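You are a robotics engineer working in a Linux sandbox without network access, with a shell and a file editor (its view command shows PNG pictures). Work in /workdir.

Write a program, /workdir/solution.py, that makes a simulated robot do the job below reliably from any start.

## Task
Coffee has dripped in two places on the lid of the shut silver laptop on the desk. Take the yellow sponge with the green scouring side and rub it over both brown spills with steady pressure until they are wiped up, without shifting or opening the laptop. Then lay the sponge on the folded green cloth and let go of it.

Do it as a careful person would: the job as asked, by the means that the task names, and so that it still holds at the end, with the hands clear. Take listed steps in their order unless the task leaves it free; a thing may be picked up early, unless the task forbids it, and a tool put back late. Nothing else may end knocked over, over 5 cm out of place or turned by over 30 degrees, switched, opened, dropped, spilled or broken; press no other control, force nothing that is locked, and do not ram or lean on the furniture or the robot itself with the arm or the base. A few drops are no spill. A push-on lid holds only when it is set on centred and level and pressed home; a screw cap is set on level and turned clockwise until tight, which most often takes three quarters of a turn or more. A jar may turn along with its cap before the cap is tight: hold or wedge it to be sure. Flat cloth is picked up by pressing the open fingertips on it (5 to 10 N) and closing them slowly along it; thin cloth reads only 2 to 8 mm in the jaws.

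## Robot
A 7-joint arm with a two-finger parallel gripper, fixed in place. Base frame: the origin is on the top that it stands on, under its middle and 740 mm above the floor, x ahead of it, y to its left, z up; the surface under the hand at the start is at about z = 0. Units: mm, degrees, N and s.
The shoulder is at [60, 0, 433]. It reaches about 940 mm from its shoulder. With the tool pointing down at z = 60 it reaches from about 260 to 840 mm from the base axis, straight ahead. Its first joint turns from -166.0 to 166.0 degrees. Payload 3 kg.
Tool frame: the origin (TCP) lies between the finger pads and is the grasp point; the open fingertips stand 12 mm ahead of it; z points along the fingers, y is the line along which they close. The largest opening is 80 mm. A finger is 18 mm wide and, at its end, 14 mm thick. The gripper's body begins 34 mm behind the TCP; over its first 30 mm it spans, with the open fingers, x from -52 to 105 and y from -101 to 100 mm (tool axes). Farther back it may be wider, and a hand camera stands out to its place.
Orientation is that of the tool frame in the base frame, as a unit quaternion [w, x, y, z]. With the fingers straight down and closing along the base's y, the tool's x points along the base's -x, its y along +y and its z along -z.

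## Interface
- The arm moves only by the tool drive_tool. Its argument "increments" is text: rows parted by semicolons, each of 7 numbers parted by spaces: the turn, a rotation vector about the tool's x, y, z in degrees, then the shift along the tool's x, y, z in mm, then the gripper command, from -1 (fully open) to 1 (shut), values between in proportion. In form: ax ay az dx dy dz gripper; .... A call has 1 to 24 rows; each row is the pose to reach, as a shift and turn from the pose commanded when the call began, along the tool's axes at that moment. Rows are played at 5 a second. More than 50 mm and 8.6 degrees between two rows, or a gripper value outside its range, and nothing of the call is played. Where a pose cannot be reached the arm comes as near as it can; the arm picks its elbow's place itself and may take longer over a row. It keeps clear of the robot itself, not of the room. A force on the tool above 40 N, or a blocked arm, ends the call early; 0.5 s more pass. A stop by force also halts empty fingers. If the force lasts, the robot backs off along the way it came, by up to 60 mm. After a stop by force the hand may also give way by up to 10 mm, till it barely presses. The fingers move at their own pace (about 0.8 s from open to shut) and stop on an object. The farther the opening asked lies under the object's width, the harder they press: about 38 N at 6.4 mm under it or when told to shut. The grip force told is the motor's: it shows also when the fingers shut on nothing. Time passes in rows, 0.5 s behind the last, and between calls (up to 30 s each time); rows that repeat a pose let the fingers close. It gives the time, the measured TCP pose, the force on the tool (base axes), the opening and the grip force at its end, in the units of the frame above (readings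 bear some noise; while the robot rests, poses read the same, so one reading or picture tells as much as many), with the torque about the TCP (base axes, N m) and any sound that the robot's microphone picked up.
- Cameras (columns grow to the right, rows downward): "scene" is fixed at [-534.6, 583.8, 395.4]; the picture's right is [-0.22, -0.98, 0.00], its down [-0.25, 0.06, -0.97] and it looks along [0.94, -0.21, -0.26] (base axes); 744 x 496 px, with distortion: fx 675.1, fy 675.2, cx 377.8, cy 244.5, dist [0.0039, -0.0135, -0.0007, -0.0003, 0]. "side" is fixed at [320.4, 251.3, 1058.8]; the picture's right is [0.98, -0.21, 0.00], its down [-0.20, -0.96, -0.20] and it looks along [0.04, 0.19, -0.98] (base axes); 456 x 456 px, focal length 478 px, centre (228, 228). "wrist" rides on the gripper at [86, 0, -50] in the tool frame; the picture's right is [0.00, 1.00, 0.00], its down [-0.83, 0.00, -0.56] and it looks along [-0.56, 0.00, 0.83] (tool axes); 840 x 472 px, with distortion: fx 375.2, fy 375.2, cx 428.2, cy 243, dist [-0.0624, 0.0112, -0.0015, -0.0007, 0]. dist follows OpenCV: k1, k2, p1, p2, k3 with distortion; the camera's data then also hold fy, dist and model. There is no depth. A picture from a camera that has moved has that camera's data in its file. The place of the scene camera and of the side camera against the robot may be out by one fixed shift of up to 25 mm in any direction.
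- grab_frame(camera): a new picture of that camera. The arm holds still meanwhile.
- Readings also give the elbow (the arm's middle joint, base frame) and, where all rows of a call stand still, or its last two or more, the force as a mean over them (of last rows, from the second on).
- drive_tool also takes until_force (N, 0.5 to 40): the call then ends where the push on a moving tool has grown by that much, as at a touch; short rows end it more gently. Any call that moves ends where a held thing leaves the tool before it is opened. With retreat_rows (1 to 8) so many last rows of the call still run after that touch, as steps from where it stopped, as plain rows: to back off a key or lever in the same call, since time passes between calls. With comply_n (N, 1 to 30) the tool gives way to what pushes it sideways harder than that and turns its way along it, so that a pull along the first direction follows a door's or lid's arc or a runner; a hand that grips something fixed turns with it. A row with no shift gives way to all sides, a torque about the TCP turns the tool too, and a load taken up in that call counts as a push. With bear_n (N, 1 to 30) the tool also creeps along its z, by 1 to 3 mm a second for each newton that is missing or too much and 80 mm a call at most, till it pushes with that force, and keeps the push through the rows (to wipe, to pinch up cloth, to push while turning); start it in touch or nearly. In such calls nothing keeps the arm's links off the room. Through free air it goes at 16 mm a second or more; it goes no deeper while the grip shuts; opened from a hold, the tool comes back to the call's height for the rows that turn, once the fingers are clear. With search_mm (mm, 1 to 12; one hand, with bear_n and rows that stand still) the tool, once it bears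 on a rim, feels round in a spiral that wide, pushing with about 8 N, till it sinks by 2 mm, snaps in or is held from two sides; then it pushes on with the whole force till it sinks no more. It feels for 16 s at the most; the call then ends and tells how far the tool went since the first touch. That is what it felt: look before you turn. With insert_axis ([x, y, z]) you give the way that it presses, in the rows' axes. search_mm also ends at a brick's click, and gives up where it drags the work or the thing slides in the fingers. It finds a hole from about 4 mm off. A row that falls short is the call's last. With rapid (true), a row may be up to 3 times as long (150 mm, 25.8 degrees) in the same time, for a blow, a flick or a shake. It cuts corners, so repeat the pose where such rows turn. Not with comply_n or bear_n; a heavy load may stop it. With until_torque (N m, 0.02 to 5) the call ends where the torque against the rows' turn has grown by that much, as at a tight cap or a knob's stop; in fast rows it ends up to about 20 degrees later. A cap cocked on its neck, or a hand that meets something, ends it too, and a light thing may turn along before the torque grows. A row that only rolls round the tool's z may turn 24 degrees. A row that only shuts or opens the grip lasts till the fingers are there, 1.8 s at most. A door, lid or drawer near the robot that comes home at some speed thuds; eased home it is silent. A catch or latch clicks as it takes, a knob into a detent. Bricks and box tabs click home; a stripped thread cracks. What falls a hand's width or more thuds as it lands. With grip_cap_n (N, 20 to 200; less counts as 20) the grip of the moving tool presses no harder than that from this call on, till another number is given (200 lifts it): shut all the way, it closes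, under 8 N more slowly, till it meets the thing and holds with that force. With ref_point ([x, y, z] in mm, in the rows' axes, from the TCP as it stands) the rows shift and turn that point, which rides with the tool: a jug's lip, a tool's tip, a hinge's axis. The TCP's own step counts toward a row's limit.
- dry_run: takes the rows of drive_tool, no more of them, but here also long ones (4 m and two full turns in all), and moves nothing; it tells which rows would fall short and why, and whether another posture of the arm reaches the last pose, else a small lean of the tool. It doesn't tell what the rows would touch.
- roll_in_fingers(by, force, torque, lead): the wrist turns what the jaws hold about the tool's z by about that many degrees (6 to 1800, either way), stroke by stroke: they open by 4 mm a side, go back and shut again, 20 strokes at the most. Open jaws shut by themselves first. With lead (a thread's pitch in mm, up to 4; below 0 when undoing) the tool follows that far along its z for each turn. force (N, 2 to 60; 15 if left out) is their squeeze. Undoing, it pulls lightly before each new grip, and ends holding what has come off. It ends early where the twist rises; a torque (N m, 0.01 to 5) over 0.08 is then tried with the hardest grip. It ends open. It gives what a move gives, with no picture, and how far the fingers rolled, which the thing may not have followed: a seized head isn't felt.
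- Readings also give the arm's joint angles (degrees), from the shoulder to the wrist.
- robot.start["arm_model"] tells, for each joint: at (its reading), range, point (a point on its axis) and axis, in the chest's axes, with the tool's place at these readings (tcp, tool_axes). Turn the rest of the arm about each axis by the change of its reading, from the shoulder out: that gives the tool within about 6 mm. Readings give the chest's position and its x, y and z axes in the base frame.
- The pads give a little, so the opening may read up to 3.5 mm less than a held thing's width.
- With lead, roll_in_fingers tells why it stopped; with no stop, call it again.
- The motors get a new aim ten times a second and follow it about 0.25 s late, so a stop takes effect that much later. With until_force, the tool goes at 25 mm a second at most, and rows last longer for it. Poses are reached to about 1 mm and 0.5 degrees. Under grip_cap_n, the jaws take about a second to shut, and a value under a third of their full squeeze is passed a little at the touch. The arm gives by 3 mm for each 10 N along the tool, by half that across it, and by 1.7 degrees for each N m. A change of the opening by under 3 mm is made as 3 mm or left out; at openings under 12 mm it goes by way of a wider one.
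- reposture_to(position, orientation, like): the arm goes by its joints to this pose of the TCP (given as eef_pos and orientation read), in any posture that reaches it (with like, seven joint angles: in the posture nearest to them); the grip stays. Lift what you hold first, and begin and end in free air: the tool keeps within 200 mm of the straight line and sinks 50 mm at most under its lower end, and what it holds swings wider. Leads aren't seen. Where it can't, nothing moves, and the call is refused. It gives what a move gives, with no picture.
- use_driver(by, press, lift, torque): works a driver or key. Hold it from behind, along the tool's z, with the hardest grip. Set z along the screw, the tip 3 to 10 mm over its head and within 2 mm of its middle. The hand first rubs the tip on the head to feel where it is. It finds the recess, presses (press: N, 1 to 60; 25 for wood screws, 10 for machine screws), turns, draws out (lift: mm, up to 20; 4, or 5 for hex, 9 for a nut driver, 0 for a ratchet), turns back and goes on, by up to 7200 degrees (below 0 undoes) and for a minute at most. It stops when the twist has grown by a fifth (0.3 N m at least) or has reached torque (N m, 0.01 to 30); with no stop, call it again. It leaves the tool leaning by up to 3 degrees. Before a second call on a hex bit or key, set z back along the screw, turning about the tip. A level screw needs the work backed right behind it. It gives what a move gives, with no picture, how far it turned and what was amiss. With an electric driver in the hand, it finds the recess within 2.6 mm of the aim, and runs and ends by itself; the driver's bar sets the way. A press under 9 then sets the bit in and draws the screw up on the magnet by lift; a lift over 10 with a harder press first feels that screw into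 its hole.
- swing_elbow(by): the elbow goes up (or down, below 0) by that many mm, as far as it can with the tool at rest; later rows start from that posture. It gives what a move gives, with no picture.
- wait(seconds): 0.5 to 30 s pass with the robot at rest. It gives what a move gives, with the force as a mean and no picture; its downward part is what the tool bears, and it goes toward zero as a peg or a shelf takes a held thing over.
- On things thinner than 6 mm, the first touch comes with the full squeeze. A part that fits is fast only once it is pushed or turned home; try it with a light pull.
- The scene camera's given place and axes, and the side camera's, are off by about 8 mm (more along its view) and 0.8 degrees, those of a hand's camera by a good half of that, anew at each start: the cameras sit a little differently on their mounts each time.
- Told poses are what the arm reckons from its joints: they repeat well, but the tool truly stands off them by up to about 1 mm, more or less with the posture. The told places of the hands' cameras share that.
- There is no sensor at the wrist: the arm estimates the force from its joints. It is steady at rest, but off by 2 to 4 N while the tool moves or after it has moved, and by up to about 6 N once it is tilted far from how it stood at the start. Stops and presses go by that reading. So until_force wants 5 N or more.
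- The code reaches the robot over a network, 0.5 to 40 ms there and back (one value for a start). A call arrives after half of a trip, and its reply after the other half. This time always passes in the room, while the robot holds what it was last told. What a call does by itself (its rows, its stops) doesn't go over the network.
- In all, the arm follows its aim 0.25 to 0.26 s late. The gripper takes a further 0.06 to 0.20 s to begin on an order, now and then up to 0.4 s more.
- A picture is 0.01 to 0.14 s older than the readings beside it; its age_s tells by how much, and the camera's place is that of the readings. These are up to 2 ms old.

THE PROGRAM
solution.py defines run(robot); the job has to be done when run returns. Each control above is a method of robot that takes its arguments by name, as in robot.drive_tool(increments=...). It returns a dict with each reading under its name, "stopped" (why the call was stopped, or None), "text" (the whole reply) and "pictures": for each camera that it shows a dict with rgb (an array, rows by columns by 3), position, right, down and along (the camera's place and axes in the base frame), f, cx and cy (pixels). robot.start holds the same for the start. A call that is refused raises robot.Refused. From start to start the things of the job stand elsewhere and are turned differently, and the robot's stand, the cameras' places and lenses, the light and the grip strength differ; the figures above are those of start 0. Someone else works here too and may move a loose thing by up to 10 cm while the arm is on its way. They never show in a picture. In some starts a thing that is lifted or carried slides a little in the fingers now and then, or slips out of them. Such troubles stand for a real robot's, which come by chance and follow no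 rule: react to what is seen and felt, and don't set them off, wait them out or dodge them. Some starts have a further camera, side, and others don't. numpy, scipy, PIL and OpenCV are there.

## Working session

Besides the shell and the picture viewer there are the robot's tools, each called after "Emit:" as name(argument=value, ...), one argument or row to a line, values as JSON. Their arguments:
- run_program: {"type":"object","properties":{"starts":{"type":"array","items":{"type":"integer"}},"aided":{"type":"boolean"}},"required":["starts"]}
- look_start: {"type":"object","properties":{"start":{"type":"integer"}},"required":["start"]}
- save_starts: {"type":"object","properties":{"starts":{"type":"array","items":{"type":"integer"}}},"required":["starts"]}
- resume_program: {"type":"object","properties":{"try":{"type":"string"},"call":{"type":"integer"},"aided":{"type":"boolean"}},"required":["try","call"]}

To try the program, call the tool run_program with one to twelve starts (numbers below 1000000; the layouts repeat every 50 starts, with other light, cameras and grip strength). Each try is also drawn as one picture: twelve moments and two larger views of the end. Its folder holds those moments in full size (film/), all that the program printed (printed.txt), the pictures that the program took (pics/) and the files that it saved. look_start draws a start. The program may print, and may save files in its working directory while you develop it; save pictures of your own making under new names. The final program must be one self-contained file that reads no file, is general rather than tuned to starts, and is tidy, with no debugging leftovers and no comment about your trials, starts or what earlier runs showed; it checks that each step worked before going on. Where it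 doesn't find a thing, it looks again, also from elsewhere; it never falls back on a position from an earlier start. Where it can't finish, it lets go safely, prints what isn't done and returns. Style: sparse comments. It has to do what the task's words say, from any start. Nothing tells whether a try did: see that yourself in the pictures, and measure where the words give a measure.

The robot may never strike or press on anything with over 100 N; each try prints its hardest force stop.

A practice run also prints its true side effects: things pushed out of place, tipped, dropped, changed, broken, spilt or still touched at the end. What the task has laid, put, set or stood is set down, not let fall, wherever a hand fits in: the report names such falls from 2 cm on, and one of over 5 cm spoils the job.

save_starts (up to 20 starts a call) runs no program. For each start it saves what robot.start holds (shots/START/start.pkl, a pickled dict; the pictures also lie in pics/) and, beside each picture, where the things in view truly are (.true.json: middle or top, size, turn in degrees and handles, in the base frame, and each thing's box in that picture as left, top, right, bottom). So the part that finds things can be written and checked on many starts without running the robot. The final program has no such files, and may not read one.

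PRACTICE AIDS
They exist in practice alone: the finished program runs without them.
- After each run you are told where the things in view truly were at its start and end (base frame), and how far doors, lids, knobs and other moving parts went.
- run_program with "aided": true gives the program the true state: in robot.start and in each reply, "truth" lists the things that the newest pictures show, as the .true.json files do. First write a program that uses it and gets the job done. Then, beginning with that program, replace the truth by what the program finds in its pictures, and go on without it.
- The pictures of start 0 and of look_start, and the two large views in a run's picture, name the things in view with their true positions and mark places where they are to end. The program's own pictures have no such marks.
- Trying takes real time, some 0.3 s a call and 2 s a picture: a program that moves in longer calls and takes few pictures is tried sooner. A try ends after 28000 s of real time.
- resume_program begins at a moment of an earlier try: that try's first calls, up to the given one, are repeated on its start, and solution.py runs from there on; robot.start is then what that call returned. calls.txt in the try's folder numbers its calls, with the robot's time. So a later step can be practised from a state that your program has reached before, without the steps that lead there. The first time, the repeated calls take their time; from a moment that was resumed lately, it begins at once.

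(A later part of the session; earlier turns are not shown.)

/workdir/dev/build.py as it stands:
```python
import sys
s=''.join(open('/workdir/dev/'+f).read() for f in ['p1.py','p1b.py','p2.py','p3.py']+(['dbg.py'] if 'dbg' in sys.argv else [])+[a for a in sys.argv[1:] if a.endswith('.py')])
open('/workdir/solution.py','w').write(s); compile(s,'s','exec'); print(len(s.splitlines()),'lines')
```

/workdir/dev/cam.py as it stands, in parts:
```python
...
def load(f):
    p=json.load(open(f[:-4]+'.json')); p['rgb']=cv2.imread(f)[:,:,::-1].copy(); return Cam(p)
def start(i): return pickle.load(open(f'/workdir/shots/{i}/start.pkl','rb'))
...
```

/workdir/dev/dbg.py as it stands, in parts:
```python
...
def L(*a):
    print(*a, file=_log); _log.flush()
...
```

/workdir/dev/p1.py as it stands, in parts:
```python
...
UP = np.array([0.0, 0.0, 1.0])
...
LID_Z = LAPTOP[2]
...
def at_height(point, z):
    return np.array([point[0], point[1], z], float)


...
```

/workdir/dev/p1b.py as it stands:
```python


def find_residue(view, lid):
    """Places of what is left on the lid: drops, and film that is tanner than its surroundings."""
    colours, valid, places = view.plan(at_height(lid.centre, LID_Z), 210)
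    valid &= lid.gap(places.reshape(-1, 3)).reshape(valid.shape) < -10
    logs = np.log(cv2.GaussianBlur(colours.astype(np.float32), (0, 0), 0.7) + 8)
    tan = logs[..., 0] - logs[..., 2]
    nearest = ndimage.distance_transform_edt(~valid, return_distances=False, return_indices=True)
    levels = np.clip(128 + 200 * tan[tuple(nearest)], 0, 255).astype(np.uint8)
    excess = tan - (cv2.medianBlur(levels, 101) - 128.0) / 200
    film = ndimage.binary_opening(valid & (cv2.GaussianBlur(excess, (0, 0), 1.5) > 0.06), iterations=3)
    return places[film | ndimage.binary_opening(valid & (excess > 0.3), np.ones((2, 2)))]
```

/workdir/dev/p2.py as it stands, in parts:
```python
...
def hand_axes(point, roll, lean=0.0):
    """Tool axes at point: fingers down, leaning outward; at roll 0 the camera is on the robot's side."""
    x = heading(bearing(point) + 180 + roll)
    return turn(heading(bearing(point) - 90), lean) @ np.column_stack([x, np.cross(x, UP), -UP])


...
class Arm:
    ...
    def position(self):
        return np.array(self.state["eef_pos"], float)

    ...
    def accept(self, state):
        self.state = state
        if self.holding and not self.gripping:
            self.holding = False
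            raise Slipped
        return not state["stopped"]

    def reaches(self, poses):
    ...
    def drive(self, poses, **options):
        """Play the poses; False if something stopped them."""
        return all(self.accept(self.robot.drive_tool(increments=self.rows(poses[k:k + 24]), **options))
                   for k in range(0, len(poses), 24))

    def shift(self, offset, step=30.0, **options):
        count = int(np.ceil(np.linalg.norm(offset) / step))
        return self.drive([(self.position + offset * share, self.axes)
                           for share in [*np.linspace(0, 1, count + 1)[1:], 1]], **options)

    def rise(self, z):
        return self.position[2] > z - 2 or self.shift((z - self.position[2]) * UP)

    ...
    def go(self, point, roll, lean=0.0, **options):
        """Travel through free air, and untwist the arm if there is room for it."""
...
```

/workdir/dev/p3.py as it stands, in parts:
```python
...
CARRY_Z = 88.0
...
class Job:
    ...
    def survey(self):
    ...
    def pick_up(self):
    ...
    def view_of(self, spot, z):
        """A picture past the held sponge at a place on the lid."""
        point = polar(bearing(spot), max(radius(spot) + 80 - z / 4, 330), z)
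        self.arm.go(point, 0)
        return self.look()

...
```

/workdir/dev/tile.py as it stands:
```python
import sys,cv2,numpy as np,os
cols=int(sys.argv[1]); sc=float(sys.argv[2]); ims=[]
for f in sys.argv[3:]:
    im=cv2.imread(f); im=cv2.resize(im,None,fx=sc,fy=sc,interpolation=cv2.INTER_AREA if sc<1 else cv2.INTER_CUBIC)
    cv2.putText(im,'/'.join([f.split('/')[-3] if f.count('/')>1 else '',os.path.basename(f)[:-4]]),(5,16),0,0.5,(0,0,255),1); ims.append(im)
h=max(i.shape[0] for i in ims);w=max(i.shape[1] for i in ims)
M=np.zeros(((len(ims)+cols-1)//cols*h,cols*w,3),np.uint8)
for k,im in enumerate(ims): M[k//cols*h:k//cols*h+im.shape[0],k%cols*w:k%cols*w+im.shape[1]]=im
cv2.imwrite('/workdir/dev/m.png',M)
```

View /workdir/dev/m.png

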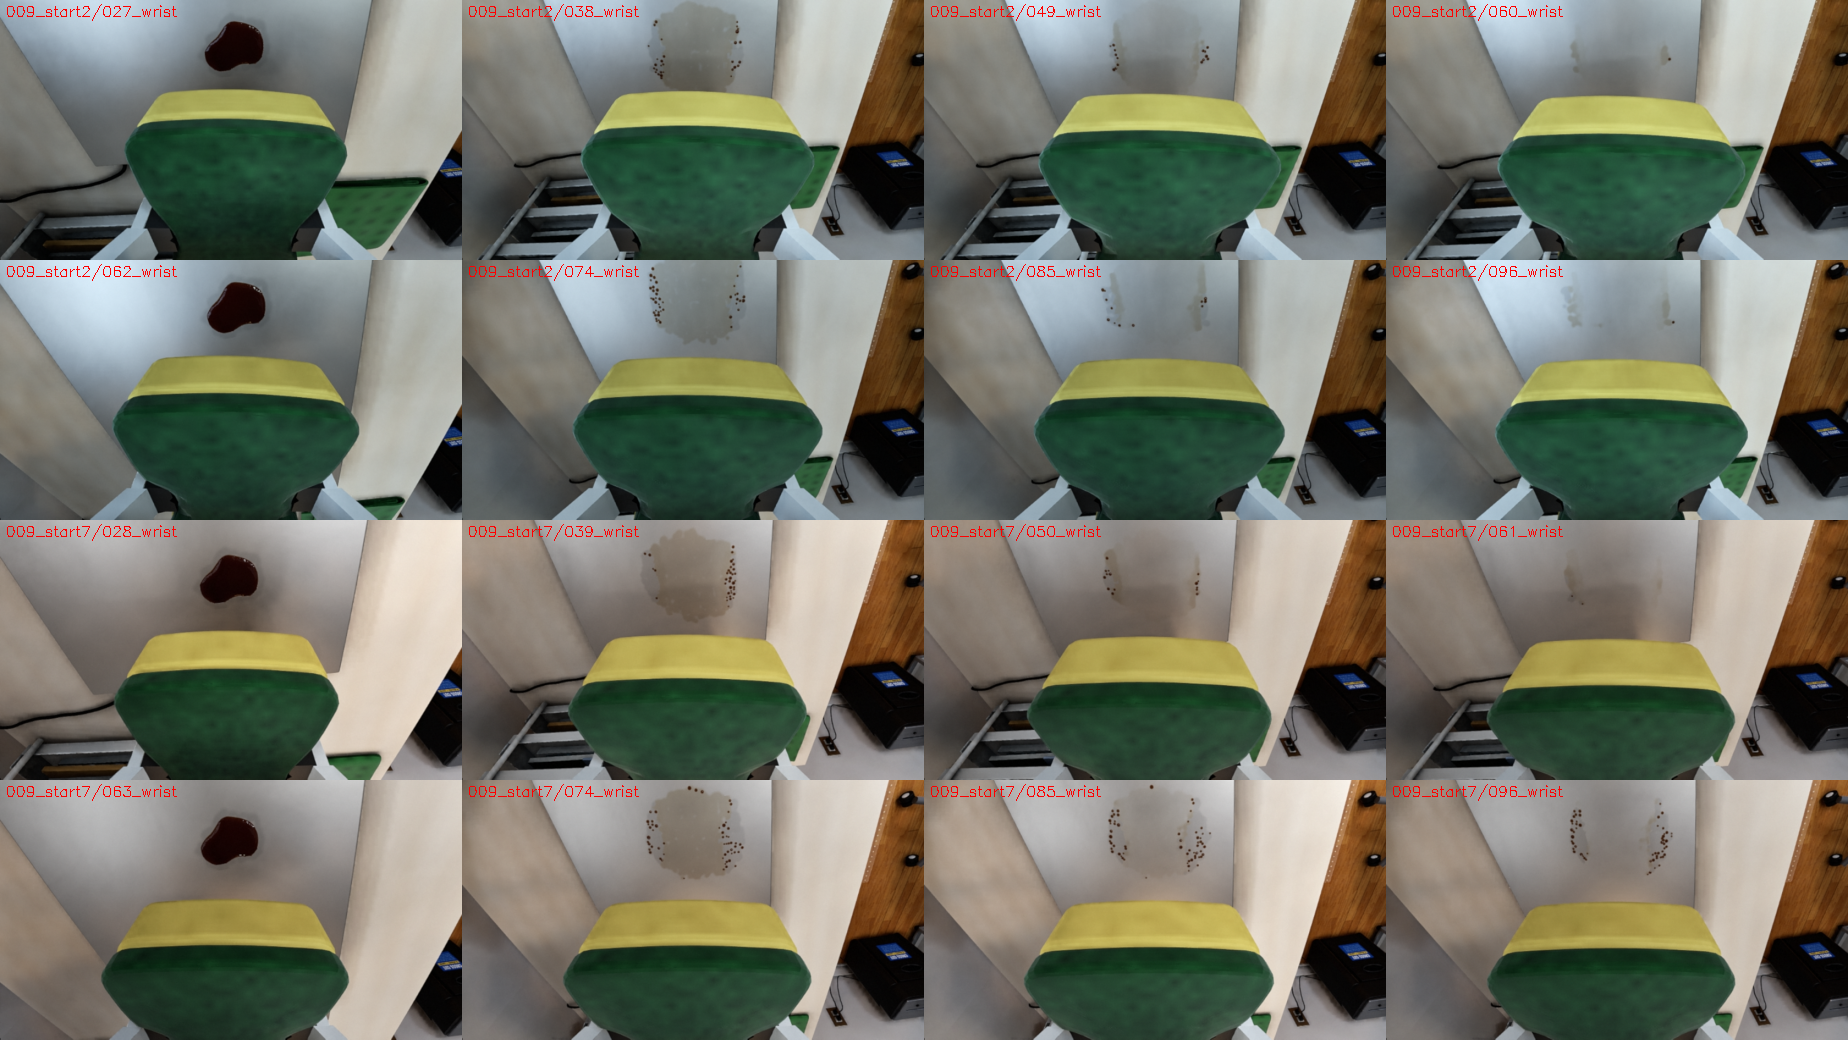

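```bash
cd /workdir/dev; rm -rf ../runs/009_start{2,4,6,7,10}/look*.pkl; cat > x1.py <<'EOF'

STARTX={185:0,48:1,230:3,177:4,436:5,333:8,381:9,466:10,456:11,468:13,408:15,340:18}
def run(robot):
    x=robot.start['eef_pos'][0]; k=min(STARTX,key=lambda a:abs(a-x)); var='ABCDEF'[list(STARTX).index(k)%6]
    job=Job(robot); arm=job.arm
    job.survey(); job.pick_up()
    def rub(spot,var):
        depth={'E':2,'F':5}.get(var,3.5)
        c=at_height(spot,LID_Z+26.5-depth); R=hand_axes(c,0)
        a=np.radians(np.arange(24)*45); unit=np.stack([0.7*np.sin(a),np.cos(a),0*a],1)
        size=np.linspace(4,24,24) if var=='B' else np.minimum(24,np.arange(1,25)*12)
        off={'C':np.array([-70,0,0.]),'D':np.array([0,55,0.])}.get(var,np.zeros(3))@R.T
        arm.go(at_height(c+off,CARRY_Z),0)
        arm.shift((c[2]+12-arm.position[2])*UP); arm.drive([(arm.position,R)]*4); f0=arm.state['mean force']
        if var=='B':
            arm.shift(-10*UP,step=2); arm.drive([(arm.position,R)]*15)
        arm.shift((c[2]-arm.position[2])*UP,step=3); arm.drive([(arm.position,R)]*3); f1=arm.state['mean force']; z=arm.position[2]
        if off.any(): arm.drive([(at_height(c+off*s,z),R) for s in np.linspace(0.9,0,10)])
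        arm.drive([(at_height(c+l@R.T,arm.position[2]),R) for l in unit*size[:,None]])
        print(var,f0,f1,z,arm.position[2],end='; ')
        arm.rise(CARRY_Z)
    for k in (0,1):
        for v in (var,var if var in 'EF' else 'A'):
            rub(job.spills[k],v); job.view_of(job.spills[k],220)
EOF
python3 - <<'EOF'
s=open('/workdir/dev/x1.py').read().replace("print(var,f0,f1,z,arm.position[2],end='; ')","L('RES',var,f0,f1,z,arm.position[2])")
open('/workdir/dev/x1.py','w').write(s)
s=open('/workdir/dev/p2.py').read()
s=s.replace('''        return not state["stopped"]
''','''        return not state["stopped"] or "left the tool" in state["stopped"]
''')
open('/workdir/dev/p2.py','w').write(s)
EOF
python3 build.py dbg x1.py
```

```text
816 lines
```

Emit:
run_program(
  starts=[0,1,3,4,5,8,9,10,11,13,15,18],
)

```text
start 0: the program ran to its end; ended at 96 s after 57 calls; force stops 0; side effects: sponge is still touched; picture: runs/010_start0/film.png
truly, at the start (base frame, mm): sponge middle [259.0, 411.0, 16.0]; folded cleaning cloth middle [561.0, 692.0, 10.0], turned -172.0 degrees; laptop lid middle [347.0, 233.0, 24.0], turned to -0.0 degrees (shut 0.0, open 125.0); laptop middle [348.0, 232.0, 8.0], turned -135.0 degrees; computer mouse middle [162.0, 67.0, 17.0], turned -53.0 degrees
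truly, at the end (base frame, mm): sponge middle [401.0, 330.0, 208.0]; folded cleaning cloth middle [561.0, 692.0, 10.0], turned -172.0 degrees; laptop lid middle [347.0, 233.0, 24.0], turned to -0.0 degrees (shut 0.0, open 125.0); laptop middle [348.0, 232.0, 8.0], turned -135.0 degrees; agenda middle [720.0, 435.0, 207.0], turned -134.0 degrees; document envelope middle [718.0, 444.0, 222.0], turned -134.0 degrees; magazine middle [726.0, 438.0, 215.0], turned -134.0 degrees; report middle [725.0, 438.0, 197.0], turned -133.0 degrees; document envelope middle [718.0, 448.0, 155.0], turned -136.0 degrees; stuffed envelope middle [729.0, 439.0, 227.0], turned -138.0 degrees; time book middle [725.0, 439.0, 135.0], turned -133.0 degrees; stuffed envelope middle [727.0, 454.0, 161.0], turned -132.0 degrees; magazine middle [720.0, 433.0, 97.0], turned -133.0 degrees; report middle [734.0, 446.0, 145.0], turned -133.0 degrees; stuffed envelope middle [724.0, 447.0, 103.0], turned -136.0 degrees; diary middle [721.0, 445.0, 88.0], turned -135.0 degrees
truly, parts that move: laptop lid turns from 0 (shut) to 125 (open) degrees: -0 at the start, -0 to -0 on the way, -0 at the end; desk window left crank turns from 0 (shut) to 1440 (open) degrees: 0 at the start, 0 to 0 on the way, 0 at the end

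start 1: the program ran to its end; ended at 108 s after 62 calls; force stops 0; side effects: sponge is still touched; picture: runs/010_start1/film.png
truly, at the start (base frame, mm): sponge middle [365.0, 437.0, 16.0]; folded cleaning cloth middle [610.0, 648.0, 10.0], turned -43.0 degrees
truly, at the end (base frame, mm): sponge middle [360.0, 213.0, 208.0]; folded cleaning cloth middle [610.0, 648.0, 10.0], turned -43.0 degrees; laptop lid middle [418.0, 233.0, 24.0], turned to -0.0 degrees (shut 0.0, open 125.0); laptop middle [419.0, 232.0, 8.0], turned -135.0 degrees; computer mouse middle [233.0, 67.0, 17.0], turned -53.0 degrees; pencil middle [434.0, -84.0, 82.0], turned -90.0 degrees; ballpoint pen middle [417.0, -94.0, 78.0], turned -30.0 degrees; ballpoint pen middle [452.0, -91.0, 78.0], turned -150.0 degrees; ballpoint pen middle [453.0, -112.0, 78.0], turned 150.0 degrees; pencil middle [436.0, -121.0, 82.0], turned 90.0 degrees; pen mug middle [423.0, -115.0, 52.0], turned -45.0 degrees; desk window left crank middle [670.0, -12.0, 365.0], turned to 0.0 degrees (shut 0.0, open 1440.0)
truly, parts that move: laptop lid turns from 0 (shut) to 125 (open) degrees: -0 at the start, -0 to -0 on the way, -0 at the end; desk window left crank turns from 0 (shut) to 1440 (open) degrees: 0 at the start, 0 to 0 on the way, 0 at the end

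start 3: the program ran to its end; ended at 107 s after 60 calls; force stops 0; side effects: sponge is still touched; picture: runs/010_start3/film.png
truly, at the start (base frame, mm): sponge middle [337.0, 518.0, 16.0]; folded cleaning cloth middle [575.0, 691.0, 10.0], turned -72.0 degrees; laptop lid middle [347.0, 233.0, 24.0], turned to -0.0 degrees (shut 0.0, open 125.0); laptop middle [348.0, 232.0, 8.0], turned -135.0 degrees; computer mouse middle [162.0, 67.0, 17.0], turned -53.0 degrees
truly, at the end (base frame, mm): sponge middle [401.0, 329.0, 209.0]; folded cleaning cloth middle [575.0, 691.0, 10.0], turned -72.0 degrees; laptop lid middle [347.0, 233.0, 24.0], turned to -0.0 degrees (shut 0.0, open 125.0); laptop middle [348.0, 232.0, 8.0], turned -135.0 degrees; agenda middle [721.0, 435.0, 207.0], turned -134.0 degrees; document envelope middle [718.0, 443.0, 222.0], turned -134.0 degrees; magazine middle [726.0, 437.0, 215.0], turned -134.0 degrees; report middle [725.0, 438.0, 197.0], turned -133.0 degrees; document envelope middle [718.0, 448.0, 155.0], turned -136.0 degrees; stuffed envelope middle [729.0, 439.0, 227.0], turned -138.0 degrees; time book middle [725.0, 439.0, 135.0], turned -133.0 degrees; stuffed envelope middle [727.0, 453.0, 161.0], turned -132.0 degrees; magazine middle [720.0, 433.0, 97.0], turned -133.0 degrees; report middle [734.0, 445.0, 145.0], turned -133.0 degrees; stuffed envelope middle [725.0, 447.0, 103.0], turned -136.0 degrees; diary middle [721.0, 445.0, 88.0], turned -135.0 degrees
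truly, parts that move: laptop lid turns from 0 (shut) to 125 (open) degrees: -0 at the start, -0 to -0 on the way, -0 at the end; desk window left crank turns from 0 (shut) to 1440 (open) degrees: 0 at the start, 0 to 0 on the way, 0 at the end

start 4: the program ran to its end; ended at 102 s after 59 calls; force stops 0; side effects: sponge is still touched; picture: runs/010_start4/film.png
truly, at the start (base frame, mm): sponge middle [315.0, 424.0, 16.0]; folded cleaning cloth middle [558.0, 610.0, 10.0], turned 24.0 degrees; laptop lid middle [418.0, 233.0, 24.0], turned to -0.0 degrees (shut 0.0, open 125.0); laptop middle [419.0, 232.0, 8.0], turned -135.0 degrees; computer mouse middle [233.0, 67.0, 17.0], turned -53.0 degrees
truly, at the end (base frame, mm): sponge middle [473.0, 326.0, 208.0]; folded cleaning cloth middle [558.0, 610.0, 10.0], turned 24.0 degrees; laptop lid middle [418.0, 233.0, 24.0], turned to -0.0 degrees (shut 0.0, open 125.0); laptop middle [419.0, 232.0, 8.0], turned -135.0 degrees; agenda middle [791.0, 435.0, 207.0], turned -134.0 degrees; document envelope middle [789.0, 444.0, 222.0], turned -134.0 degrees; magazine middle [796.0, 438.0, 215.0], turned -134.0 degrees; report middle [796.0, 439.0, 197.0], turned -133.0 degrees; document envelope middle [788.0, 448.0, 155.0], turned -136.0 degrees; stuffed envelope middle [800.0, 439.0, 227.0], turned -138.0 degrees; time book middle [796.0, 439.0, 135.0], turned -133.0 degrees; stuffed envelope middle [798.0, 454.0, 161.0], turned -132.0 degrees; magazine middle [791.0, 433.0, 97.0], turned -133.0 degrees; report middle [805.0, 446.0, 145.0], turned -133.0 degrees; stuffed envelope middle [795.0, 447.0, 103.0], turned -136.0 degrees; diary middle [792.0, 445.0, 88.0],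 turned -135.0 degrees
truly, parts that move: laptop lid turns from 0 (shut) to 125 (open) degrees: -0 at the start, -0 to -0 on the way, -0 at the end; desk window left crank turns from 0 (shut) to 1440 (open) degrees: 0 at the start, 0 to 0 on the way, 0 at the end

start 5: the program crashed; ended at 47 s after 27 calls; force stops 0; side effects: sponge is still touched; sponge was laid on the spill, not wiped over it; picture: runs/010_start5/film.png
truly, at the start (base frame, mm): sponge middle [351.0, 480.0, 16.0]; folded cleaning cloth middle [577.0, 643.0, 10.0], turned 162.0 degrees; laptop lid middle [418.0, 233.0, 24.0], turned to -0.0 degrees (shut 0.0, open 125.0); laptop middle [419.0, 232.0, 8.0], turned -135.0 degrees; desk window left crank middle [670.0, -12.0, 365.0], turned to 0.0 degrees (shut 0.0, open 1440.0); pencil middle [434.0, -84.0, 82.0], turned -90.0 degrees; ballpoint pen middle [452.0, -91.0, 78.0], turned -150.0 degrees; ballpoint pen middle [417.0, -93.0, 78.0], turned -30.0 degrees; ballpoint pen middle [453.0, -111.0, 78.0], turned 150.0 degrees; ballpoint pen middle [418.0, -114.0, 78.0], turned 30.0 degrees; pencil middle [436.0, -121.0, 82.0], turned 90.0 degrees; computer mouse middle [233.0, 67.0, 17.0], turned -53.0 degrees; pen mug middle [423.0, -114.0, 52.0], turned -45.0 degrees
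truly, at the end (base frame, mm): sponge middle [392.0, 428.0, 41.0]; folded cleaning cloth middle [577.0, 643.0, 10.0], turned 162.0 degrees; laptop lid middle [418.0, 233.0, 24.0], turned to -0.0 degrees (shut 0.0, open 125.0); laptop middle [419.0, 232.0, 8.0], turned -135.0 degrees; document envelope middle [787.0, 443.0, 35.0], turned -135.0 degrees; computer mouse middle [233.0, 67.0, 17.0], turned -53.0 degrees; magazine middle [791.0, 433.0, 97.0], turned -133.0 degrees; report middle [791.0, 443.0, 16.0], turned -133.0 degrees; diary middle [792.0, 445.0, 88.0], turned -135.0 degrees; report middle [797.0, 443.0, 41.0], turned -133.0 degrees; cash book middle [797.0, 445.0, 26.0], turned -135.0 degrees; stuffed envelope middle [795.0, 447.0, 103.0], turned -136.0 degrees; document envelope middle [788.0, 448.0, 155.0], turned -136.0 degrees; report middle [803.0, 441.0, 77.0], turned -136.0 degrees; time book middle [796.0, 439.0, 135.0], turned -133.0 degrees; stuffed envelope middle [798.0, 454.0, 161.0], turned -132.0 degrees
truly, parts that move: laptop lid turns from 0 (shut) to 125 (open) degrees: -0 at the start, -0 to -0 on the way, -0 at the end; desk window left crank turns from 0 (shut) to 1440 (open) degrees: 0 at the start, 0 to 0 on the way, 0 at the end
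Traceback (most recent call last):
  File "solution.py", line 816, in run
    rub(job.spills[k],v); job.view_of(job.spills[k],220)
    ~~~^^^^^^^^^^^^^^^^^
  File "solution.py", line 811, in rub
    arm.drive([(at_height(c+l@R.T,arm.position[2]),R) for l in unit*size[:,None]])
    ~~~~~~~~~^^^^^^^^^^^^^^^^^^^^^^^^^^^^^^^^^^^^^^^^^^^^^^^^^^^^^^^^^^^^^^^^^^^^^
  File "solution.py", line 470, in drive
    return all(self.accept(self.robot.drive_tool(increments=self.rows(poses[k:k + 24]), **options))
  File "solution.py", line 470, in <genexpr>
    return all(self.accept(self.robot.drive_tool(increments=self.rows(poses[k:k + 24]), **options))
                           ~~~~~~~~~~~~~~~~~~~~~^^^^^^^^^^^^^^^^^^^^^^^^^^^^^^^^^^^^^^^^^^^^^^^^^^
Refused: row 1 steps farther than a row can; nothing moved

start 8: the program ran to its end; ended at 95 s after 56 calls; force stops 0; side effects: sponge is still touched; picture: runs/010_start8/film.png
truly, at the start (base frame, mm): sponge middle [354.0, 434.0, 16.0]; folded cleaning cloth middle [593.0, 624.0, 10.0], turned 52.0 degrees; laptop lid middle [418.0, 233.0, 24.0], turned to -0.0 degrees (shut 0.0, open 125.0); laptop middle [419.0, 232.0, 8.0], turned -135.0 degrees; computer mouse middle [233.0, 67.0, 17.0], turned -53.0 degrees
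truly, at the end (base frame, mm): sponge middle [470.0, 326.0, 208.0]; folded cleaning cloth middle [593.0, 624.0, 10.0], turned 52.0 degrees; laptop lid middle [418.0, 233.0, 24.0], turned to -0.0 degrees (shut 0.0, open 125.0); laptop middle [419.0, 232.0, 8.0], turned -135.0 degrees; agenda middle [791.0, 435.0, 207.0], turned -134.0 degrees; document envelope middle [789.0, 443.0, 222.0], turned -134.0 degrees; magazine middle [796.0, 437.0, 215.0], turned -134.0 degrees; report middle [796.0, 438.0, 197.0], turned -133.0 degrees; document envelope middle [788.0, 448.0, 155.0], turned -136.0 degrees; stuffed envelope middle [800.0, 439.0, 227.0], turned -138.0 degrees; time book middle [796.0, 439.0, 135.0], turned -133.0 degrees; stuffed envelope middle [798.0, 453.0, 161.0], turned -132.0 degrees; magazine middle [791.0, 433.0, 97.0], turned -133.0 degrees; report middle [805.0, 445.0, 145.0], turned -133.0 degrees; stuffed envelope middle [795.0, 447.0, 103.0], turned -136.0 degrees; diary middle [792.0, 445.0, 88.0], turned -135.0 degrees
truly, parts that move: laptop lid turns from 0 (shut) to 125 (open) degrees: -0 at the start, -0 to -0 on the way, -0 at the end; desk window left crank turns from 0 (shut) to 1440 (open) degrees: 0 at the start, 0 to 0 on the way, 0 at the end

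start 9: the program ran to its end; ended at 96 s after 56 calls; force stops 0; side effects: sponge is still touched; picture: runs/010_start9/film.png
truly, at the start (base frame, mm): sponge middle [208.0, 337.0, 16.0]; folded cleaning cloth middle [590.0, 653.0, 10.0], turned 32.0 degrees; laptop lid middle [418.0, 233.0, 24.0], turned to -0.0 degrees (shut 0.0, open 125.0); laptop middle [419.0, 232.0, 8.0], turned -135.0 degrees; computer mouse middle [233.0, 67.0, 17.0], turned -53.0 degrees; pencil middle [434.0, -84.0, 82.0], turned -90.0 degrees; ballpoint pen middle [417.0, -93.0, 78.0], turned -30.0 degrees; ballpoint pen middle [452.0, -91.0, 78.0], turned -150.0 degrees; ballpoint pen middle [418.0, -114.0, 78.0], turned 30.0 degrees; ballpoint pen middle [453.0, -111.0, 78.0], turned 150.0 degrees; pen mug middle [423.0, -114.0, 52.0], turned -45.0 degrees; document envelope middle [789.0, 444.0, 222.0], turned -134.0 degrees; agenda middle [791.0, 435.0, 207.0], turned -134.0 degrees
truly, at the end (base frame, mm): sponge middle [471.0, 327.0, 209.0]; folded cleaning cloth middle [590.0, 653.0, 10.0], turned 32.0 degrees; laptop lid middle [418.0, 233.0, 24.0], turned to -0.0 degrees (shut 0.0, open 125.0); laptop middle [419.0, 232.0, 8.0], turned -135.0 degrees; agenda middle [791.0, 435.0, 207.0], turned -134.0 degrees; document envelope middle [789.0, 444.0, 222.0], turned -134.0 degrees; magazine middle [796.0, 438.0, 215.0], turned -134.0 degrees; report middle [796.0, 439.0, 197.0], turned -133.0 degrees; document envelope middle [788.0, 448.0, 155.0], turned -136.0 degrees; stuffed envelope middle [800.0, 439.0, 227.0], turned -138.0 degrees; time book middle [796.0, 439.0, 135.0], turned -133.0 degrees; stuffed envelope middle [798.0, 454.0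, 161.0], turned -132.0 degrees; magazine middle [791.0, 433.0, 97.0], turned -133.0 degrees; report middle [805.0, 446.0, 145.0], turned -133.0 degrees; stuffed envelope middle [795.0, 447.0, 103.0], turned -136.0 degrees; diary middle [792.0, 445.0, 88.0], turned -135.0 degrees
truly, parts that move: laptop lid turns from 0 (shut) to 125 (open) degrees: -0 at the start, -0 to -0 on the way, -0 at the end

start 10: the program ran to its end; ended at 104 s after 60 calls; force stops 0; side effects: sponge is still touched; picture: runs/010_start10/film.png
truly, at the start (base frame, mm): sponge middle [293.0, 404.0, 16.0]; folded cleaning cloth middle [596.0, 640.0, 10.0], turned -84.0 degrees; laptop lid middle [418.0, 233.0, 24.0], turned to -0.0 degrees (shut 0.0, open 125.0); pencil middle [434.0, -84.0, 82.0], turned -90.0 degrees; laptop middle [419.0, 232.0, 8.0], turned -135.0 degrees; ballpoint pen middle [452.0, -91.0, 78.0], turned -150.0 degrees; ballpoint pen middle [417.0, -93.0, 78.0], turned -30.0 degrees; ballpoint pen middle [453.0, -111.0, 78.0], turned 150.0 degrees; ballpoint pen middle [418.0, -114.0, 78.0], turned 30.0 degrees; pencil middle [436.0, -121.0, 82.0], turned 90.0 degrees; pen mug middle [423.0, -114.0, 52.0], turned -45.0 degrees; computer mouse middle [233.0, 67.0, 17.0], turned -53.0 degrees; phone stand middle [300.0, -194.0, 43.0], turned -135.0 degrees
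truly, at the end (base frame, mm): sponge middle [471.0, 325.0, 208.0]; folded cleaning cloth middle [596.0, 640.0, 10.0], turned -84.0 degrees; laptop lid middle [418.0, 233.0, 24.0], turned to -0.0 degrees (shut 0.0, open 125.0); laptop middle [419.0, 232.0, 8.0], turned -135.0 degrees; agenda middle [791.0, 435.0, 207.0], turned -134.0 degrees; document envelope middle [789.0, 444.0, 222.0], turned -134.0 degrees; magazine middle [796.0, 438.0, 215.0], turned -134.0 degrees; report middle [796.0, 439.0, 197.0], turned -133.0 degrees; document envelope middle [788.0, 448.0, 155.0], turned -136.0 degrees; stuffed envelope middle [800.0, 439.0, 227.0], turned -138.0 degrees; time book middle [796.0, 439.0, 135.0], turned -133.0 degrees; stuffed envelope middle [798.0, 454.0, 161.0], turned -132.0 degrees; magazine middle [791.0, 433.0, 97.0], turned -133.0 degrees; report middle [805.0, 446.0, 145.0], turned -133.0 degrees; stuffed envelope middle [795.0, 447.0, 103.0], turned -136.0 degrees; diary middle [792.0, 445.0, 88.0], turned -135.0 degrees
truly, parts that move: laptop lid turns from 0 (shut) to 125 (open) degrees: -0 at the start, -0 to -0 on the way, -0 at the end

start 11: the program ran to its end; ended at 111 s after 61 calls; force stops 0; side effects: sponge is still touched; picture: runs/010_start11/film.png
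truly, at the start (base frame, mm): sponge middle [444.0, 505.0, 16.0]; folded cleaning cloth middle [561.0, 707.0, 10.0], turned 156.0 degrees; desk window left crank middle [599.0, -12.0, 365.0], turned to 0.0 degrees (shut 0.0, open 1440.0); laptop lid middle [347.0, 233.0, 24.0], turned to -0.0 degrees (shut 0.0, open 125.0); laptop middle [348.0, 232.0, 8.0], turned -135.0 degrees; pencil middle [363.0, -84.0, 82.0], turned -90.0 degrees; ballpoint pen middle [381.0, -91.0, 78.0], turned -150.0 degrees; ballpoint pen middle [346.0, -93.0, 78.0], turned -30.0 degrees; ballpoint pen middle [382.0, -111.0, 78.0], turned 150.0 degrees; pencil middle [365.0, -121.0, 82.0], turned 90.0 degrees; ballpoint pen middle [347.0, -114.0, 78.0], turned 30.0 degrees; pen mug middle [352.0, -114.0, 52.0], turned -45.0 degrees; agenda middle [720.0, 435.0, 207.0], turned -134.0 degrees; document envelope middle [718.0, 444.0, 222.0], turned -134.0 degrees; magazine middle [726.0, 438.0, 215.0], turned -134.0 degrees; stuffed envelope middle [729.0, 439.0, 227.0], turned -138.0 degrees
truly, at the end (base frame, mm): sponge middle [399.0, 328.0, 208.0]; folded cleaning cloth middle [561.0, 707.0, 10.0], turned 156.0 degrees; laptop lid middle [347.0, 233.0, 24.0], turned to -0.0 degrees (shut 0.0, open 125.0); laptop middle [348.0, 232.0, 8.0], turned -135.0 degrees; agenda middle [720.0, 435.0, 207.0], turned -134.0 degrees; document envelope middle [718.0, 444.0, 222.0], turned -134.0 degrees; magazine middle [726.0, 438.0, 215.0], turned -134.0 degrees; report middle [725.0, 438.0, 197.0], turned -133.0 degrees; document envelope middle [718.0, 448.0, 155.0], turned -136.0 degrees; stuffed envelope middle [729.0, 439.0, 227.0], turned -138.0 degrees; time book middle [725.0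, 439.0, 135.0], turned -133.0 degrees; stuffed envelope middle [727.0, 454.0, 161.0], turned -132.0 degrees; magazine middle [720.0, 433.0, 97.0], turned -133.0 degrees; report middle [734.0, 446.0, 145.0], turned -133.0 degrees; stuffed envelope middle [724.0, 447.0, 103.0], turned -136.0 degrees; diary middle [721.0, 445.0, 88.0], turned -135.0 degrees
truly, parts that move: desk window left crank turns from 0 (shut) to 1440 (open) degrees: 0 at the start, 0 to 0 on the way, 0 at the end; laptop lid turns from 0 (shut) to 125 (open) degrees: -0 at the start, -0 to -0 on the way, -0 at the end

start 13: the program ran to its end; ended at 101 s after 58 calls; force stops 0; side effects: sponge is still touched; picture: runs/010_start13/film.png
truly, at the start (base frame, mm): sponge middle [339.0, 467.0, 16.0]; folded cleaning cloth middle [548.0, 622.0, 10.0], turned 151.0 degrees; laptop lid middle [418.0, 233.0, 24.0], turned to -0.0 degrees (shut 0.0, open 125.0); laptop middle [419.0, 232.0, 8.0], turned -135.0 degrees; pencil middle [434.0, -84.0, 82.0], turned -90.0 degrees; ballpoint pen middle [452.0, -91.0, 78.0], turned -150.0 degrees; ballpoint pen middle [417.0, -94.0, 78.0], turned -30.0 degrees; ballpoint pen middle [453.0, -112.0, 78.0], turned 150.0 degrees; ballpoint pen middle [418.0, -114.0, 78.0], turned 30.0 degrees; pencil middle [436.0, -121.0, 82.0], turned 90.0 degrees; computer mouse middle [233.0, 67.0, 17.0], turned -53.0 degrees; pen mug middle [423.0, -115.0, 52.0], turned -45.0 degrees; agenda middle [791.0, 435.0, 207.0], turned -134.0 degrees; document envelope middle [789.0, 443.0, 222.0], turned -134.0 degrees; magazine middle [796.0, 437.0, 215.0], turned -134.0 degrees; stuffed envelope middle [800.0, 439.0, 227.0], turned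 -138.0 degrees
truly, at the end (base frame, mm): sponge middle [361.0, 213.0, 207.0]; folded cleaning cloth middle [548.0, 622.0, 10.0], turned 151.0 degrees; laptop lid middle [418.0, 233.0, 24.0], turned to -0.0 degrees (shut 0.0, open 125.0); laptop middle [419.0, 232.0, 8.0], turned -135.0 degrees; computer mouse middle [233.0, 67.0, 17.0], turned -53.0 degrees; pencil middle [434.0, -84.0, 82.0], turned -90.0 degrees; ballpoint pen middle [417.0, -94.0, 78.0], turned -30.0 degrees; ballpoint pen middle [452.0, -91.0, 78.0], turned -150.0 degrees; ballpoint pen middle [418.0, -114.0, 78.0], turned 30.0 degrees; pencil middle [436.0, -121.0, 82.0], turned 90.0 degrees; pen mug middle [423.0, -115.0, 52.0], turned -45.0 degrees; desk window left crank middle [670.0, -12.0, 365.0], turned to 0.0 degrees (shut 0.0, open 1440.0)
truly, parts that move: laptop lid turns from 0 (shut) to 125 (open) degrees: -0 at the start, -0 to -0 on the way, -0 at the end; desk window left crank turns from 0 (shut) to 1440 (open) degrees: 0 at the start, 0 to 0 on the way, 0 at the end

start 15: the program ran to its end; ended at 95 s after 56 calls; force stops 0; side effects: sponge is still touched; picture: runs/010_start15/film.png
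truly, at the start (base frame, mm): sponge middle [266.0, 355.0, 16.0]; folded cleaning cloth middle [546.0, 583.0, 10.0], turned 41.0 degrees; laptop lid middle [383.0, 197.0, 24.0], turned to -0.0 degrees (shut 0.0, open 125.0); laptop middle [383.0, 197.0, 8.0], turned -135.0 degrees; document envelope middle [754.0, 408.0, 222.0], turned -134.0 degrees; agenda middle [756.0, 399.0, 207.0], turned -134.0 degrees; magazine middle [761.0, 402.0, 215.0], turned -134.0 degrees; stuffed envelope middle [764.0, 403.0, 227.0], turned -138.0 degrees; report middle [761.0, 403.0, 197.0], turned -133.0 degrees; document envelope middle [753.0, 412.0, 155.0], turned -136.0 degrees; stuffed envelope middle [763.0, 418.0, 161.0], turned -132.0 degrees; time book middle [761.0, 403.0, 135.0], turned -133.0 degrees; report middle [770.0, 410.0, 145.0], turned -133.0 degrees; magazine middle [756.0, 398.0, 97.0], turned -133.0 degrees; stuffed envelope middle [760.0, 412.0, 103.0], turned -136.0 degrees; diary middle [757.0, 410.0, 88.0], turned -135.0 degrees
truly, at the end (base frame, mm): sponge middle [436.0, 291.0, 209.0]; folded cleaning cloth middle [546.0, 583.0, 10.0], turned 41.0 degrees; laptop lid middle [383.0, 197.0, 24.0], turned to -0.0 degrees (shut 0.0, open 125.0); laptop middle [383.0, 197.0, 8.0], turned -135.0 degrees; agenda middle [756.0, 399.0, 207.0], turned -134.0 degrees; document envelope middle [754.0, 408.0, 222.0], turned -134.0 degrees; magazine middle [761.0, 402.0, 215.0], turned -134.0 degrees; report middle [761.0, 403.0, 197.0], turned -133.0 degrees; document envelope middle [753.0, 412.0, 155.0], turned -136.0 degrees; stuffed envelope middle [764.0, 403.0, 227.0], turned -138.0 degrees; time book middle [761.0, 403.0, 135.0], turned -133.0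 degrees; stuffed envelope middle [763.0, 418.0, 161.0], turned -132.0 degrees; magazine middle [756.0, 398.0, 97.0], turned -133.0 degrees; report middle [770.0, 410.0, 145.0], turned -133.0 degrees; stuffed envelope middle [760.0, 412.0, 103.0], turned -136.0 degrees; diary middle [757.0, 410.0, 88.0], turned -135.0 degrees
truly, parts that move: laptop lid turns from 0 (shut) to 125 (open) degrees: -0 at the start, -0 to -0 on the way, -0 at the end; desk window left crank turns from 0 (shut) to 1440 (open) degrees: 0 at the start, 0 to 0 on the way, 0 at the end

start 18: the program ran to its end; ended at 104 s after 59 calls; force stops 0; side effects: sponge is still touched; picture: runs/010_start18/film.png
truly, at the start (base frame, mm): sponge middle [351.0, 501.0, 16.0]; folded cleaning cloth middle [479.0, 618.0, 10.0], turned 144.0 degrees; laptop lid middle [382.0, 268.0, 24.0], turned to -0.0 degrees (shut 0.0, open 125.0); laptop middle [383.0, 267.0, 8.0], turned -135.0 degrees; computer mouse middle [197.0, 103.0, 17.0], turned -53.0 degrees; desk window left crank middle [635.0, 23.0, 365.0], turned to 0.0 degrees (shut 0.0, open 1440.0); pencil middle [398.0, -49.0, 82.0], turned -90.0 degrees; ballpoint pen middle [381.0, -58.0, 78.0], turned -30.0 degrees; ballpoint pen middle [416.0, -56.0, 78.0], turned -150.0 degrees; ballpoint pen middle [383.0, -78.0, 78.0], turned 30.0 degrees; ballpoint pen middle [418.0, -76.0, 78.0], turned 150.0 degrees; pencil middle [401.0, -85.0, 82.0], turned 90.0 degrees
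truly, at the end (base frame, mm): sponge middle [322.0, 251.0, 208.0]; folded cleaning cloth middle [479.0, 618.0, 10.0], turned 144.0 degrees; laptop lid middle [382.0, 268.0, 24.0], turned to -0.0 degrees (shut 0.0, open 125.0); laptop middle [383.0, 267.0, 8.0], turned -135.0 degrees; computer mouse middle [197.0, 103.0, 17.0], turned -53.0 degrees; ballpoint pen middle [383.0, -78.0, 78.0], turned 30.0 degrees; pen mug middle [388.0, -79.0, 52.0], turned -45.0 degrees; desk window left crank middle [635.0, 23.0, 365.0], turned to 0.0 degrees (shut 0.0, open 1440.0)
truly, parts that move: laptop lid turns from 0 (shut) to 125 (open) degrees: -0 at the start, -0 to -0 on the way, -0 at the end; desk window left crank turns from 0 (shut) to 1440 (open) degrees: 0 at the start, 0 to 0 on the way, 0 at the end
```

```bash
cd /workdir/runs; cat > ../dev/crop.py <<'EOF'
import sys,glob,cv2,numpy as np,pickle
run=sys.argv[1]; rows=[]
for d in sorted(glob.glob('/workdir/runs/%s_*'%run),key=lambda d:int(d.split('start')[1])):
    P=sorted(glob.glob(d+'/pics/*wrist.png'))[1:]; K=sorted(glob.glob(d+'/look*.pkl'))
    ims=[]
    for f,k in zip(P,K):
        m=pickle.load(open(k,'rb'))
        if m['who']=='view_of' and m['p'][2]>170:
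            im=cv2.resize(cv2.imread(f)[:170,250:600],None,fx=0.62,fy=0.62,interpolation=cv2.INTER_AREA); ims.append(im)
    if not ims: continue
    lab=d.split('start')[1]+' '+''.join(l.split()[1] for l in open(d+'/log.txt') if l.startswith('RES'))
    cv2.putText(ims[0],lab,(2,14),0,0.5,(0,0,255),1)
    N=int(sys.argv[2]); ims=(ims+[ims[0]*0]*N)[:N]; rows.append(np.hstack(ims))
if N<=4:
    if len(rows)%2: rows.append(rows[0]*0)
    rows=[np.hstack([rows[k],rows[k][:,:12]*0,rows[k+1]]) for k in range(0,len(rows),2)]
cv2.imwrite('/workdir/dev/m.png',np.vstack(rows))
EOF
python3 ../dev/crop.py 010 4; for s in 0 1 3 4 5 8 9 10 11 13 15 18; do echo $s $(grep RES 010_start$s/log.txt | python3 -c "
import sys,re
for l in sys.stdin:
    n=re.findall(r'-?\d+\.\d+',l); print(l.split()[1],'dF %.1f z %s/%s'%(float(n[5])-float(n[2]),n[6],n[7]),end=' | ')
"); done; grep -A1 stopped 010_start5/log.txt | cut -c1-250
```

```text
0 A dF 2.8 z 51.7/51.6 | A dF 3.2 z 52.1/52.1 | A dF 1.8 z 52.1/51.7 | A dF 1.4 z 52.6/52.6 |
1 B dF 2.7 z 51.7/51.2 | A dF 3.5 z 52.1/51.6 | B dF 2.7 z 51.6/50.9 | A dF 2.4 z 52.0/51.6 |
3 C dF 1.7 z 51.8/51.8 | A dF 3.4 z 51.5/51.5 | C dF 2.3 z 51.6/52.2 | A dF 2.7 z 51.9/51.9 |
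4 D dF 4.1 z 51.6/52.1 | A dF 2.4 z 52.2/51.9 | D dF 0.9 z 52.4/51.8 | A dF 2.7 z 52.2/51.9 |
5
8 F dF 2.7 z 50.6/50.7 | F dF 3.9 z 50.8/51.1 | F dF 2.9 z 50.8/50.5 | F dF 0.7 z 51.3/50.5 |
9 A dF 3.1 z 51.9/52.1 | A dF 3.8 z 51.7/51.4 | A dF 1.0 z 52.0/51.7 | A dF 2.4 z 51.9/51.9 |
10 B dF 1.4 z 51.6/51.3 | A dF 3.4 z 52.2/51.6 | B dF 3.1 z 52.1/51.5 | A dF 3.8 z 52.5/52.5 |
11 C dF 3.8 z 51.7/51.6 | A dF 3.6 z 51.9/51.3 | C dF 2.4 z 51.9/51.5 | A dF 1.8 z 52.0/51.6 |
13 D dF 2.7 z 52.3/51.4 | A dF 3.8 z 52.5/51.7 | D dF 3.4 z 52.1/52.1 | A dF 3.6 z 51.8/51.7 |
15 E dF 1.7 z 53.1/53.3 | E dF 2.8 z 53.4/53.4 | E dF 2.4 z 53.0/52.8 | E dF 3.1 z 52.8/52.9 |
18 F dF 2.8 z 50.9/50.7 | F dF 2.7 z 50.9/50.1 | F dF 3.5 z 50.5/50.0 | F dF 3.1 z 50.4/50.4 |
  t=41.7 rub/go/travel [393.5, 428.3, 87.6] F [1.2, -1.8, -0.5] w 46.2 5.1 q [ 45  38   6 124 -12  18  34] stopped in row 3: the held thing left the tool; the commanded pose is now the measured one 
    TEXT clock: 41.7 | eef_pos: [393.5, 428.3, 87.6] | orientation: [0.001, -0.224, 0.975, 0.0] | ft_force: [1.2, -1.8, -0.5] | moment: [0.1, 0.15, 0.0] | width: 46.2 | grasp_force: 5.1 | joint angles: [44.9, 37.7, 5.8, 124.4, -11.5, 18.4, 34.4] | el
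  t=42.6 rub/shift [393.6, 428.6, 63.9] F [1.9, -1.0, 0.9] w 46.2 5.3 q [ 46  41   5 123 -12  16  35]  
```

View /workdir/dev/m.png

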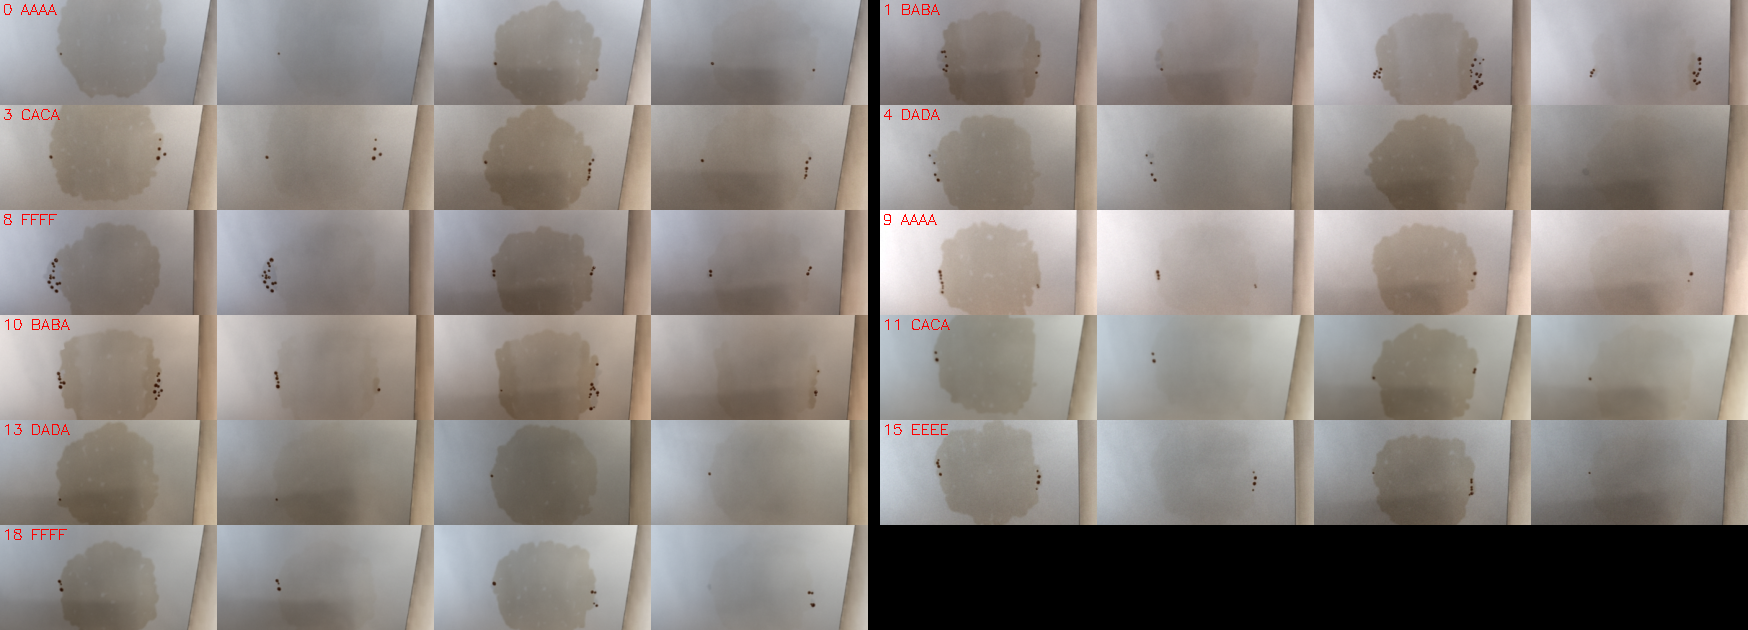

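```bash
cd /workdir/runs; for s in 3 6 11 2; do echo $s $(grep outward 009_start$s/log.txt | head -6); done; grep -h "stopped" 009_start{1,3,5,8,9,11}/log.txt 010*/log.txt | grep -v TEXT | cut -c1-170; grep -n "drag" 009_start6/log.txt | head -12 | cut -c1-200; grep "spot_sponge T" 009_start6/log.txt | head -3 | cut -c1-200; grep -E "^<< (survey|spot)|LOOK.*lay_down" 009_start11/log.txt | cut -c1-200; python3 ../dev/tile.py 4 0.5 $(ls 009_start11/pics/*wrist.png | sed -n '2p;6p') $(ls 009_start11/pics/*wrist.png | tail -4) $(ls 009_start6/pics/*wrist.png | sed -n '6,7p')
```

```text
3 outward 0 outward 0 outward 0 outward 0 outward 0 outward 0
6 outward 0 outward 0 outward 0 outward 0 outward 0 outward 0
11 outward 0 outward 0 outward 0 outward 0 outward 0 outward 0
2 outward 0 outward 0 outward 0 outward 0 outward 0 outward 0
  t=84.2 rub/rise/shift [339.3, 217.2, 87.0] F [1.1, 0.1, 0.4] w 40.2 6.6 q [ 38  26   1 159   7  -4  -3] stopped in row 3: the held thing left the tool; the commanded po
  t=41.7 rub/go/travel [393.5, 428.3, 87.6] F [1.2, -1.8, -0.5] w 46.2 5.1 q [ 45  38   6 124 -12  18  34] stopped in row 3: the held thing left the tool; the commanded p
19:>> drag [-11.1  12.5   0. ]
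20:  t=29.2 pick_up/grasp/drag/set_opening [310.8, 439.9, 160.3] F [1.3, -1.2, -1.9] w 19.9 0.0 q [ 60  23   0 135   0  22   8]  
21:  t=32.4 pick_up/grasp/drag/hover/go/travel [318.3, 428.6, 160.0] F [1.4, -1.5, -1.0] w 19.9 0.0 q [ 40  23  16 136 -17  22 -61]  
22:  t=37.4 pick_up/grasp/drag/hover/travel [318.1, 428.9, 54.0] F [1.1, -1.9, 0.8] w 19.9 0.1 q [ 48  40   7 130 -24  12 -54]  
23:  t=39.7 pick_up/grasp/drag/shift [318.4, 429.7, 41.3] F [0.3, -3.6, 5.5] w 19.8 0.1 q [ 48  42   6 128 -25  10 -54]  
24:  t=41.3 pick_up/grasp/drag/shift [308.1, 441.1, 41.9] F [2.4, -5.1, 4.2] w 19.8 0.1 q [ 50  42   6 128 -24  11 -52]  
25:  t=42.6 pick_up/grasp/drag/rise/shift [307.0, 440.7, 114.9] F [1.2, -1.2, 0.0] w 19.9 0.1 q [ 46  31  12 133 -20  18 -56]  
26:<< drag False sponge [299.  450.1  16. ] yaw 52.0 up 1.00 cloth [567.2 699.3   9.5] yaw 28.8 up 1.00
<< spot_sponge True sponge [310.  437.6  16. ] yaw 52.0 up 1.00 cloth [567.2 699.3   9.5] yaw 28.8 up 1.00
<< spot_sponge True sponge [301.2 448.9  16. ] yaw 52.5 up 1.00 cloth [567.  699.4   9.5] yaw 28.8 up 1.00
<< spot_sponge True sponge [570.2 641.7  61. ] yaw -28.5 up 0.00 cloth [567.  699.4   9.5] yaw 28.8 up 1.00
<< survey  sponge [447.6 509.8  16. ] yaw 137.0 up 1.00 cloth [561.  715.3   9.5] yaw -23.8 up 1.00
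<< spot_sponge True sponge [445.5 504.5  16. ] yaw -44.5 up 1.00 cloth [555.  710.8   9.5] yaw -23.8 up 1.00
LOOK 15 lay_down sponge None cloth [555.  710.8   9.5] yaw -23.8 up 1.00
LOOK 16 lay_down sponge None cloth [561.6 703.    9.5] yaw -24.4 up 1.00
LOOK 17 lay_down sponge None cloth [561.6 703.    9.5] yaw -24.4 up 1.00
<< spot_sponge True sponge [535.  680.2  44. ] yaw 52.5 up 1.00 cloth [561.6 703.    9.5] yaw -24.4 up 1.00
LOOK 18 lay_down sponge [535.  680.2  44. ] yaw 52.5 up 1.00 cloth [561.6 703.    9.5] yaw -24.4 up 1.00
```

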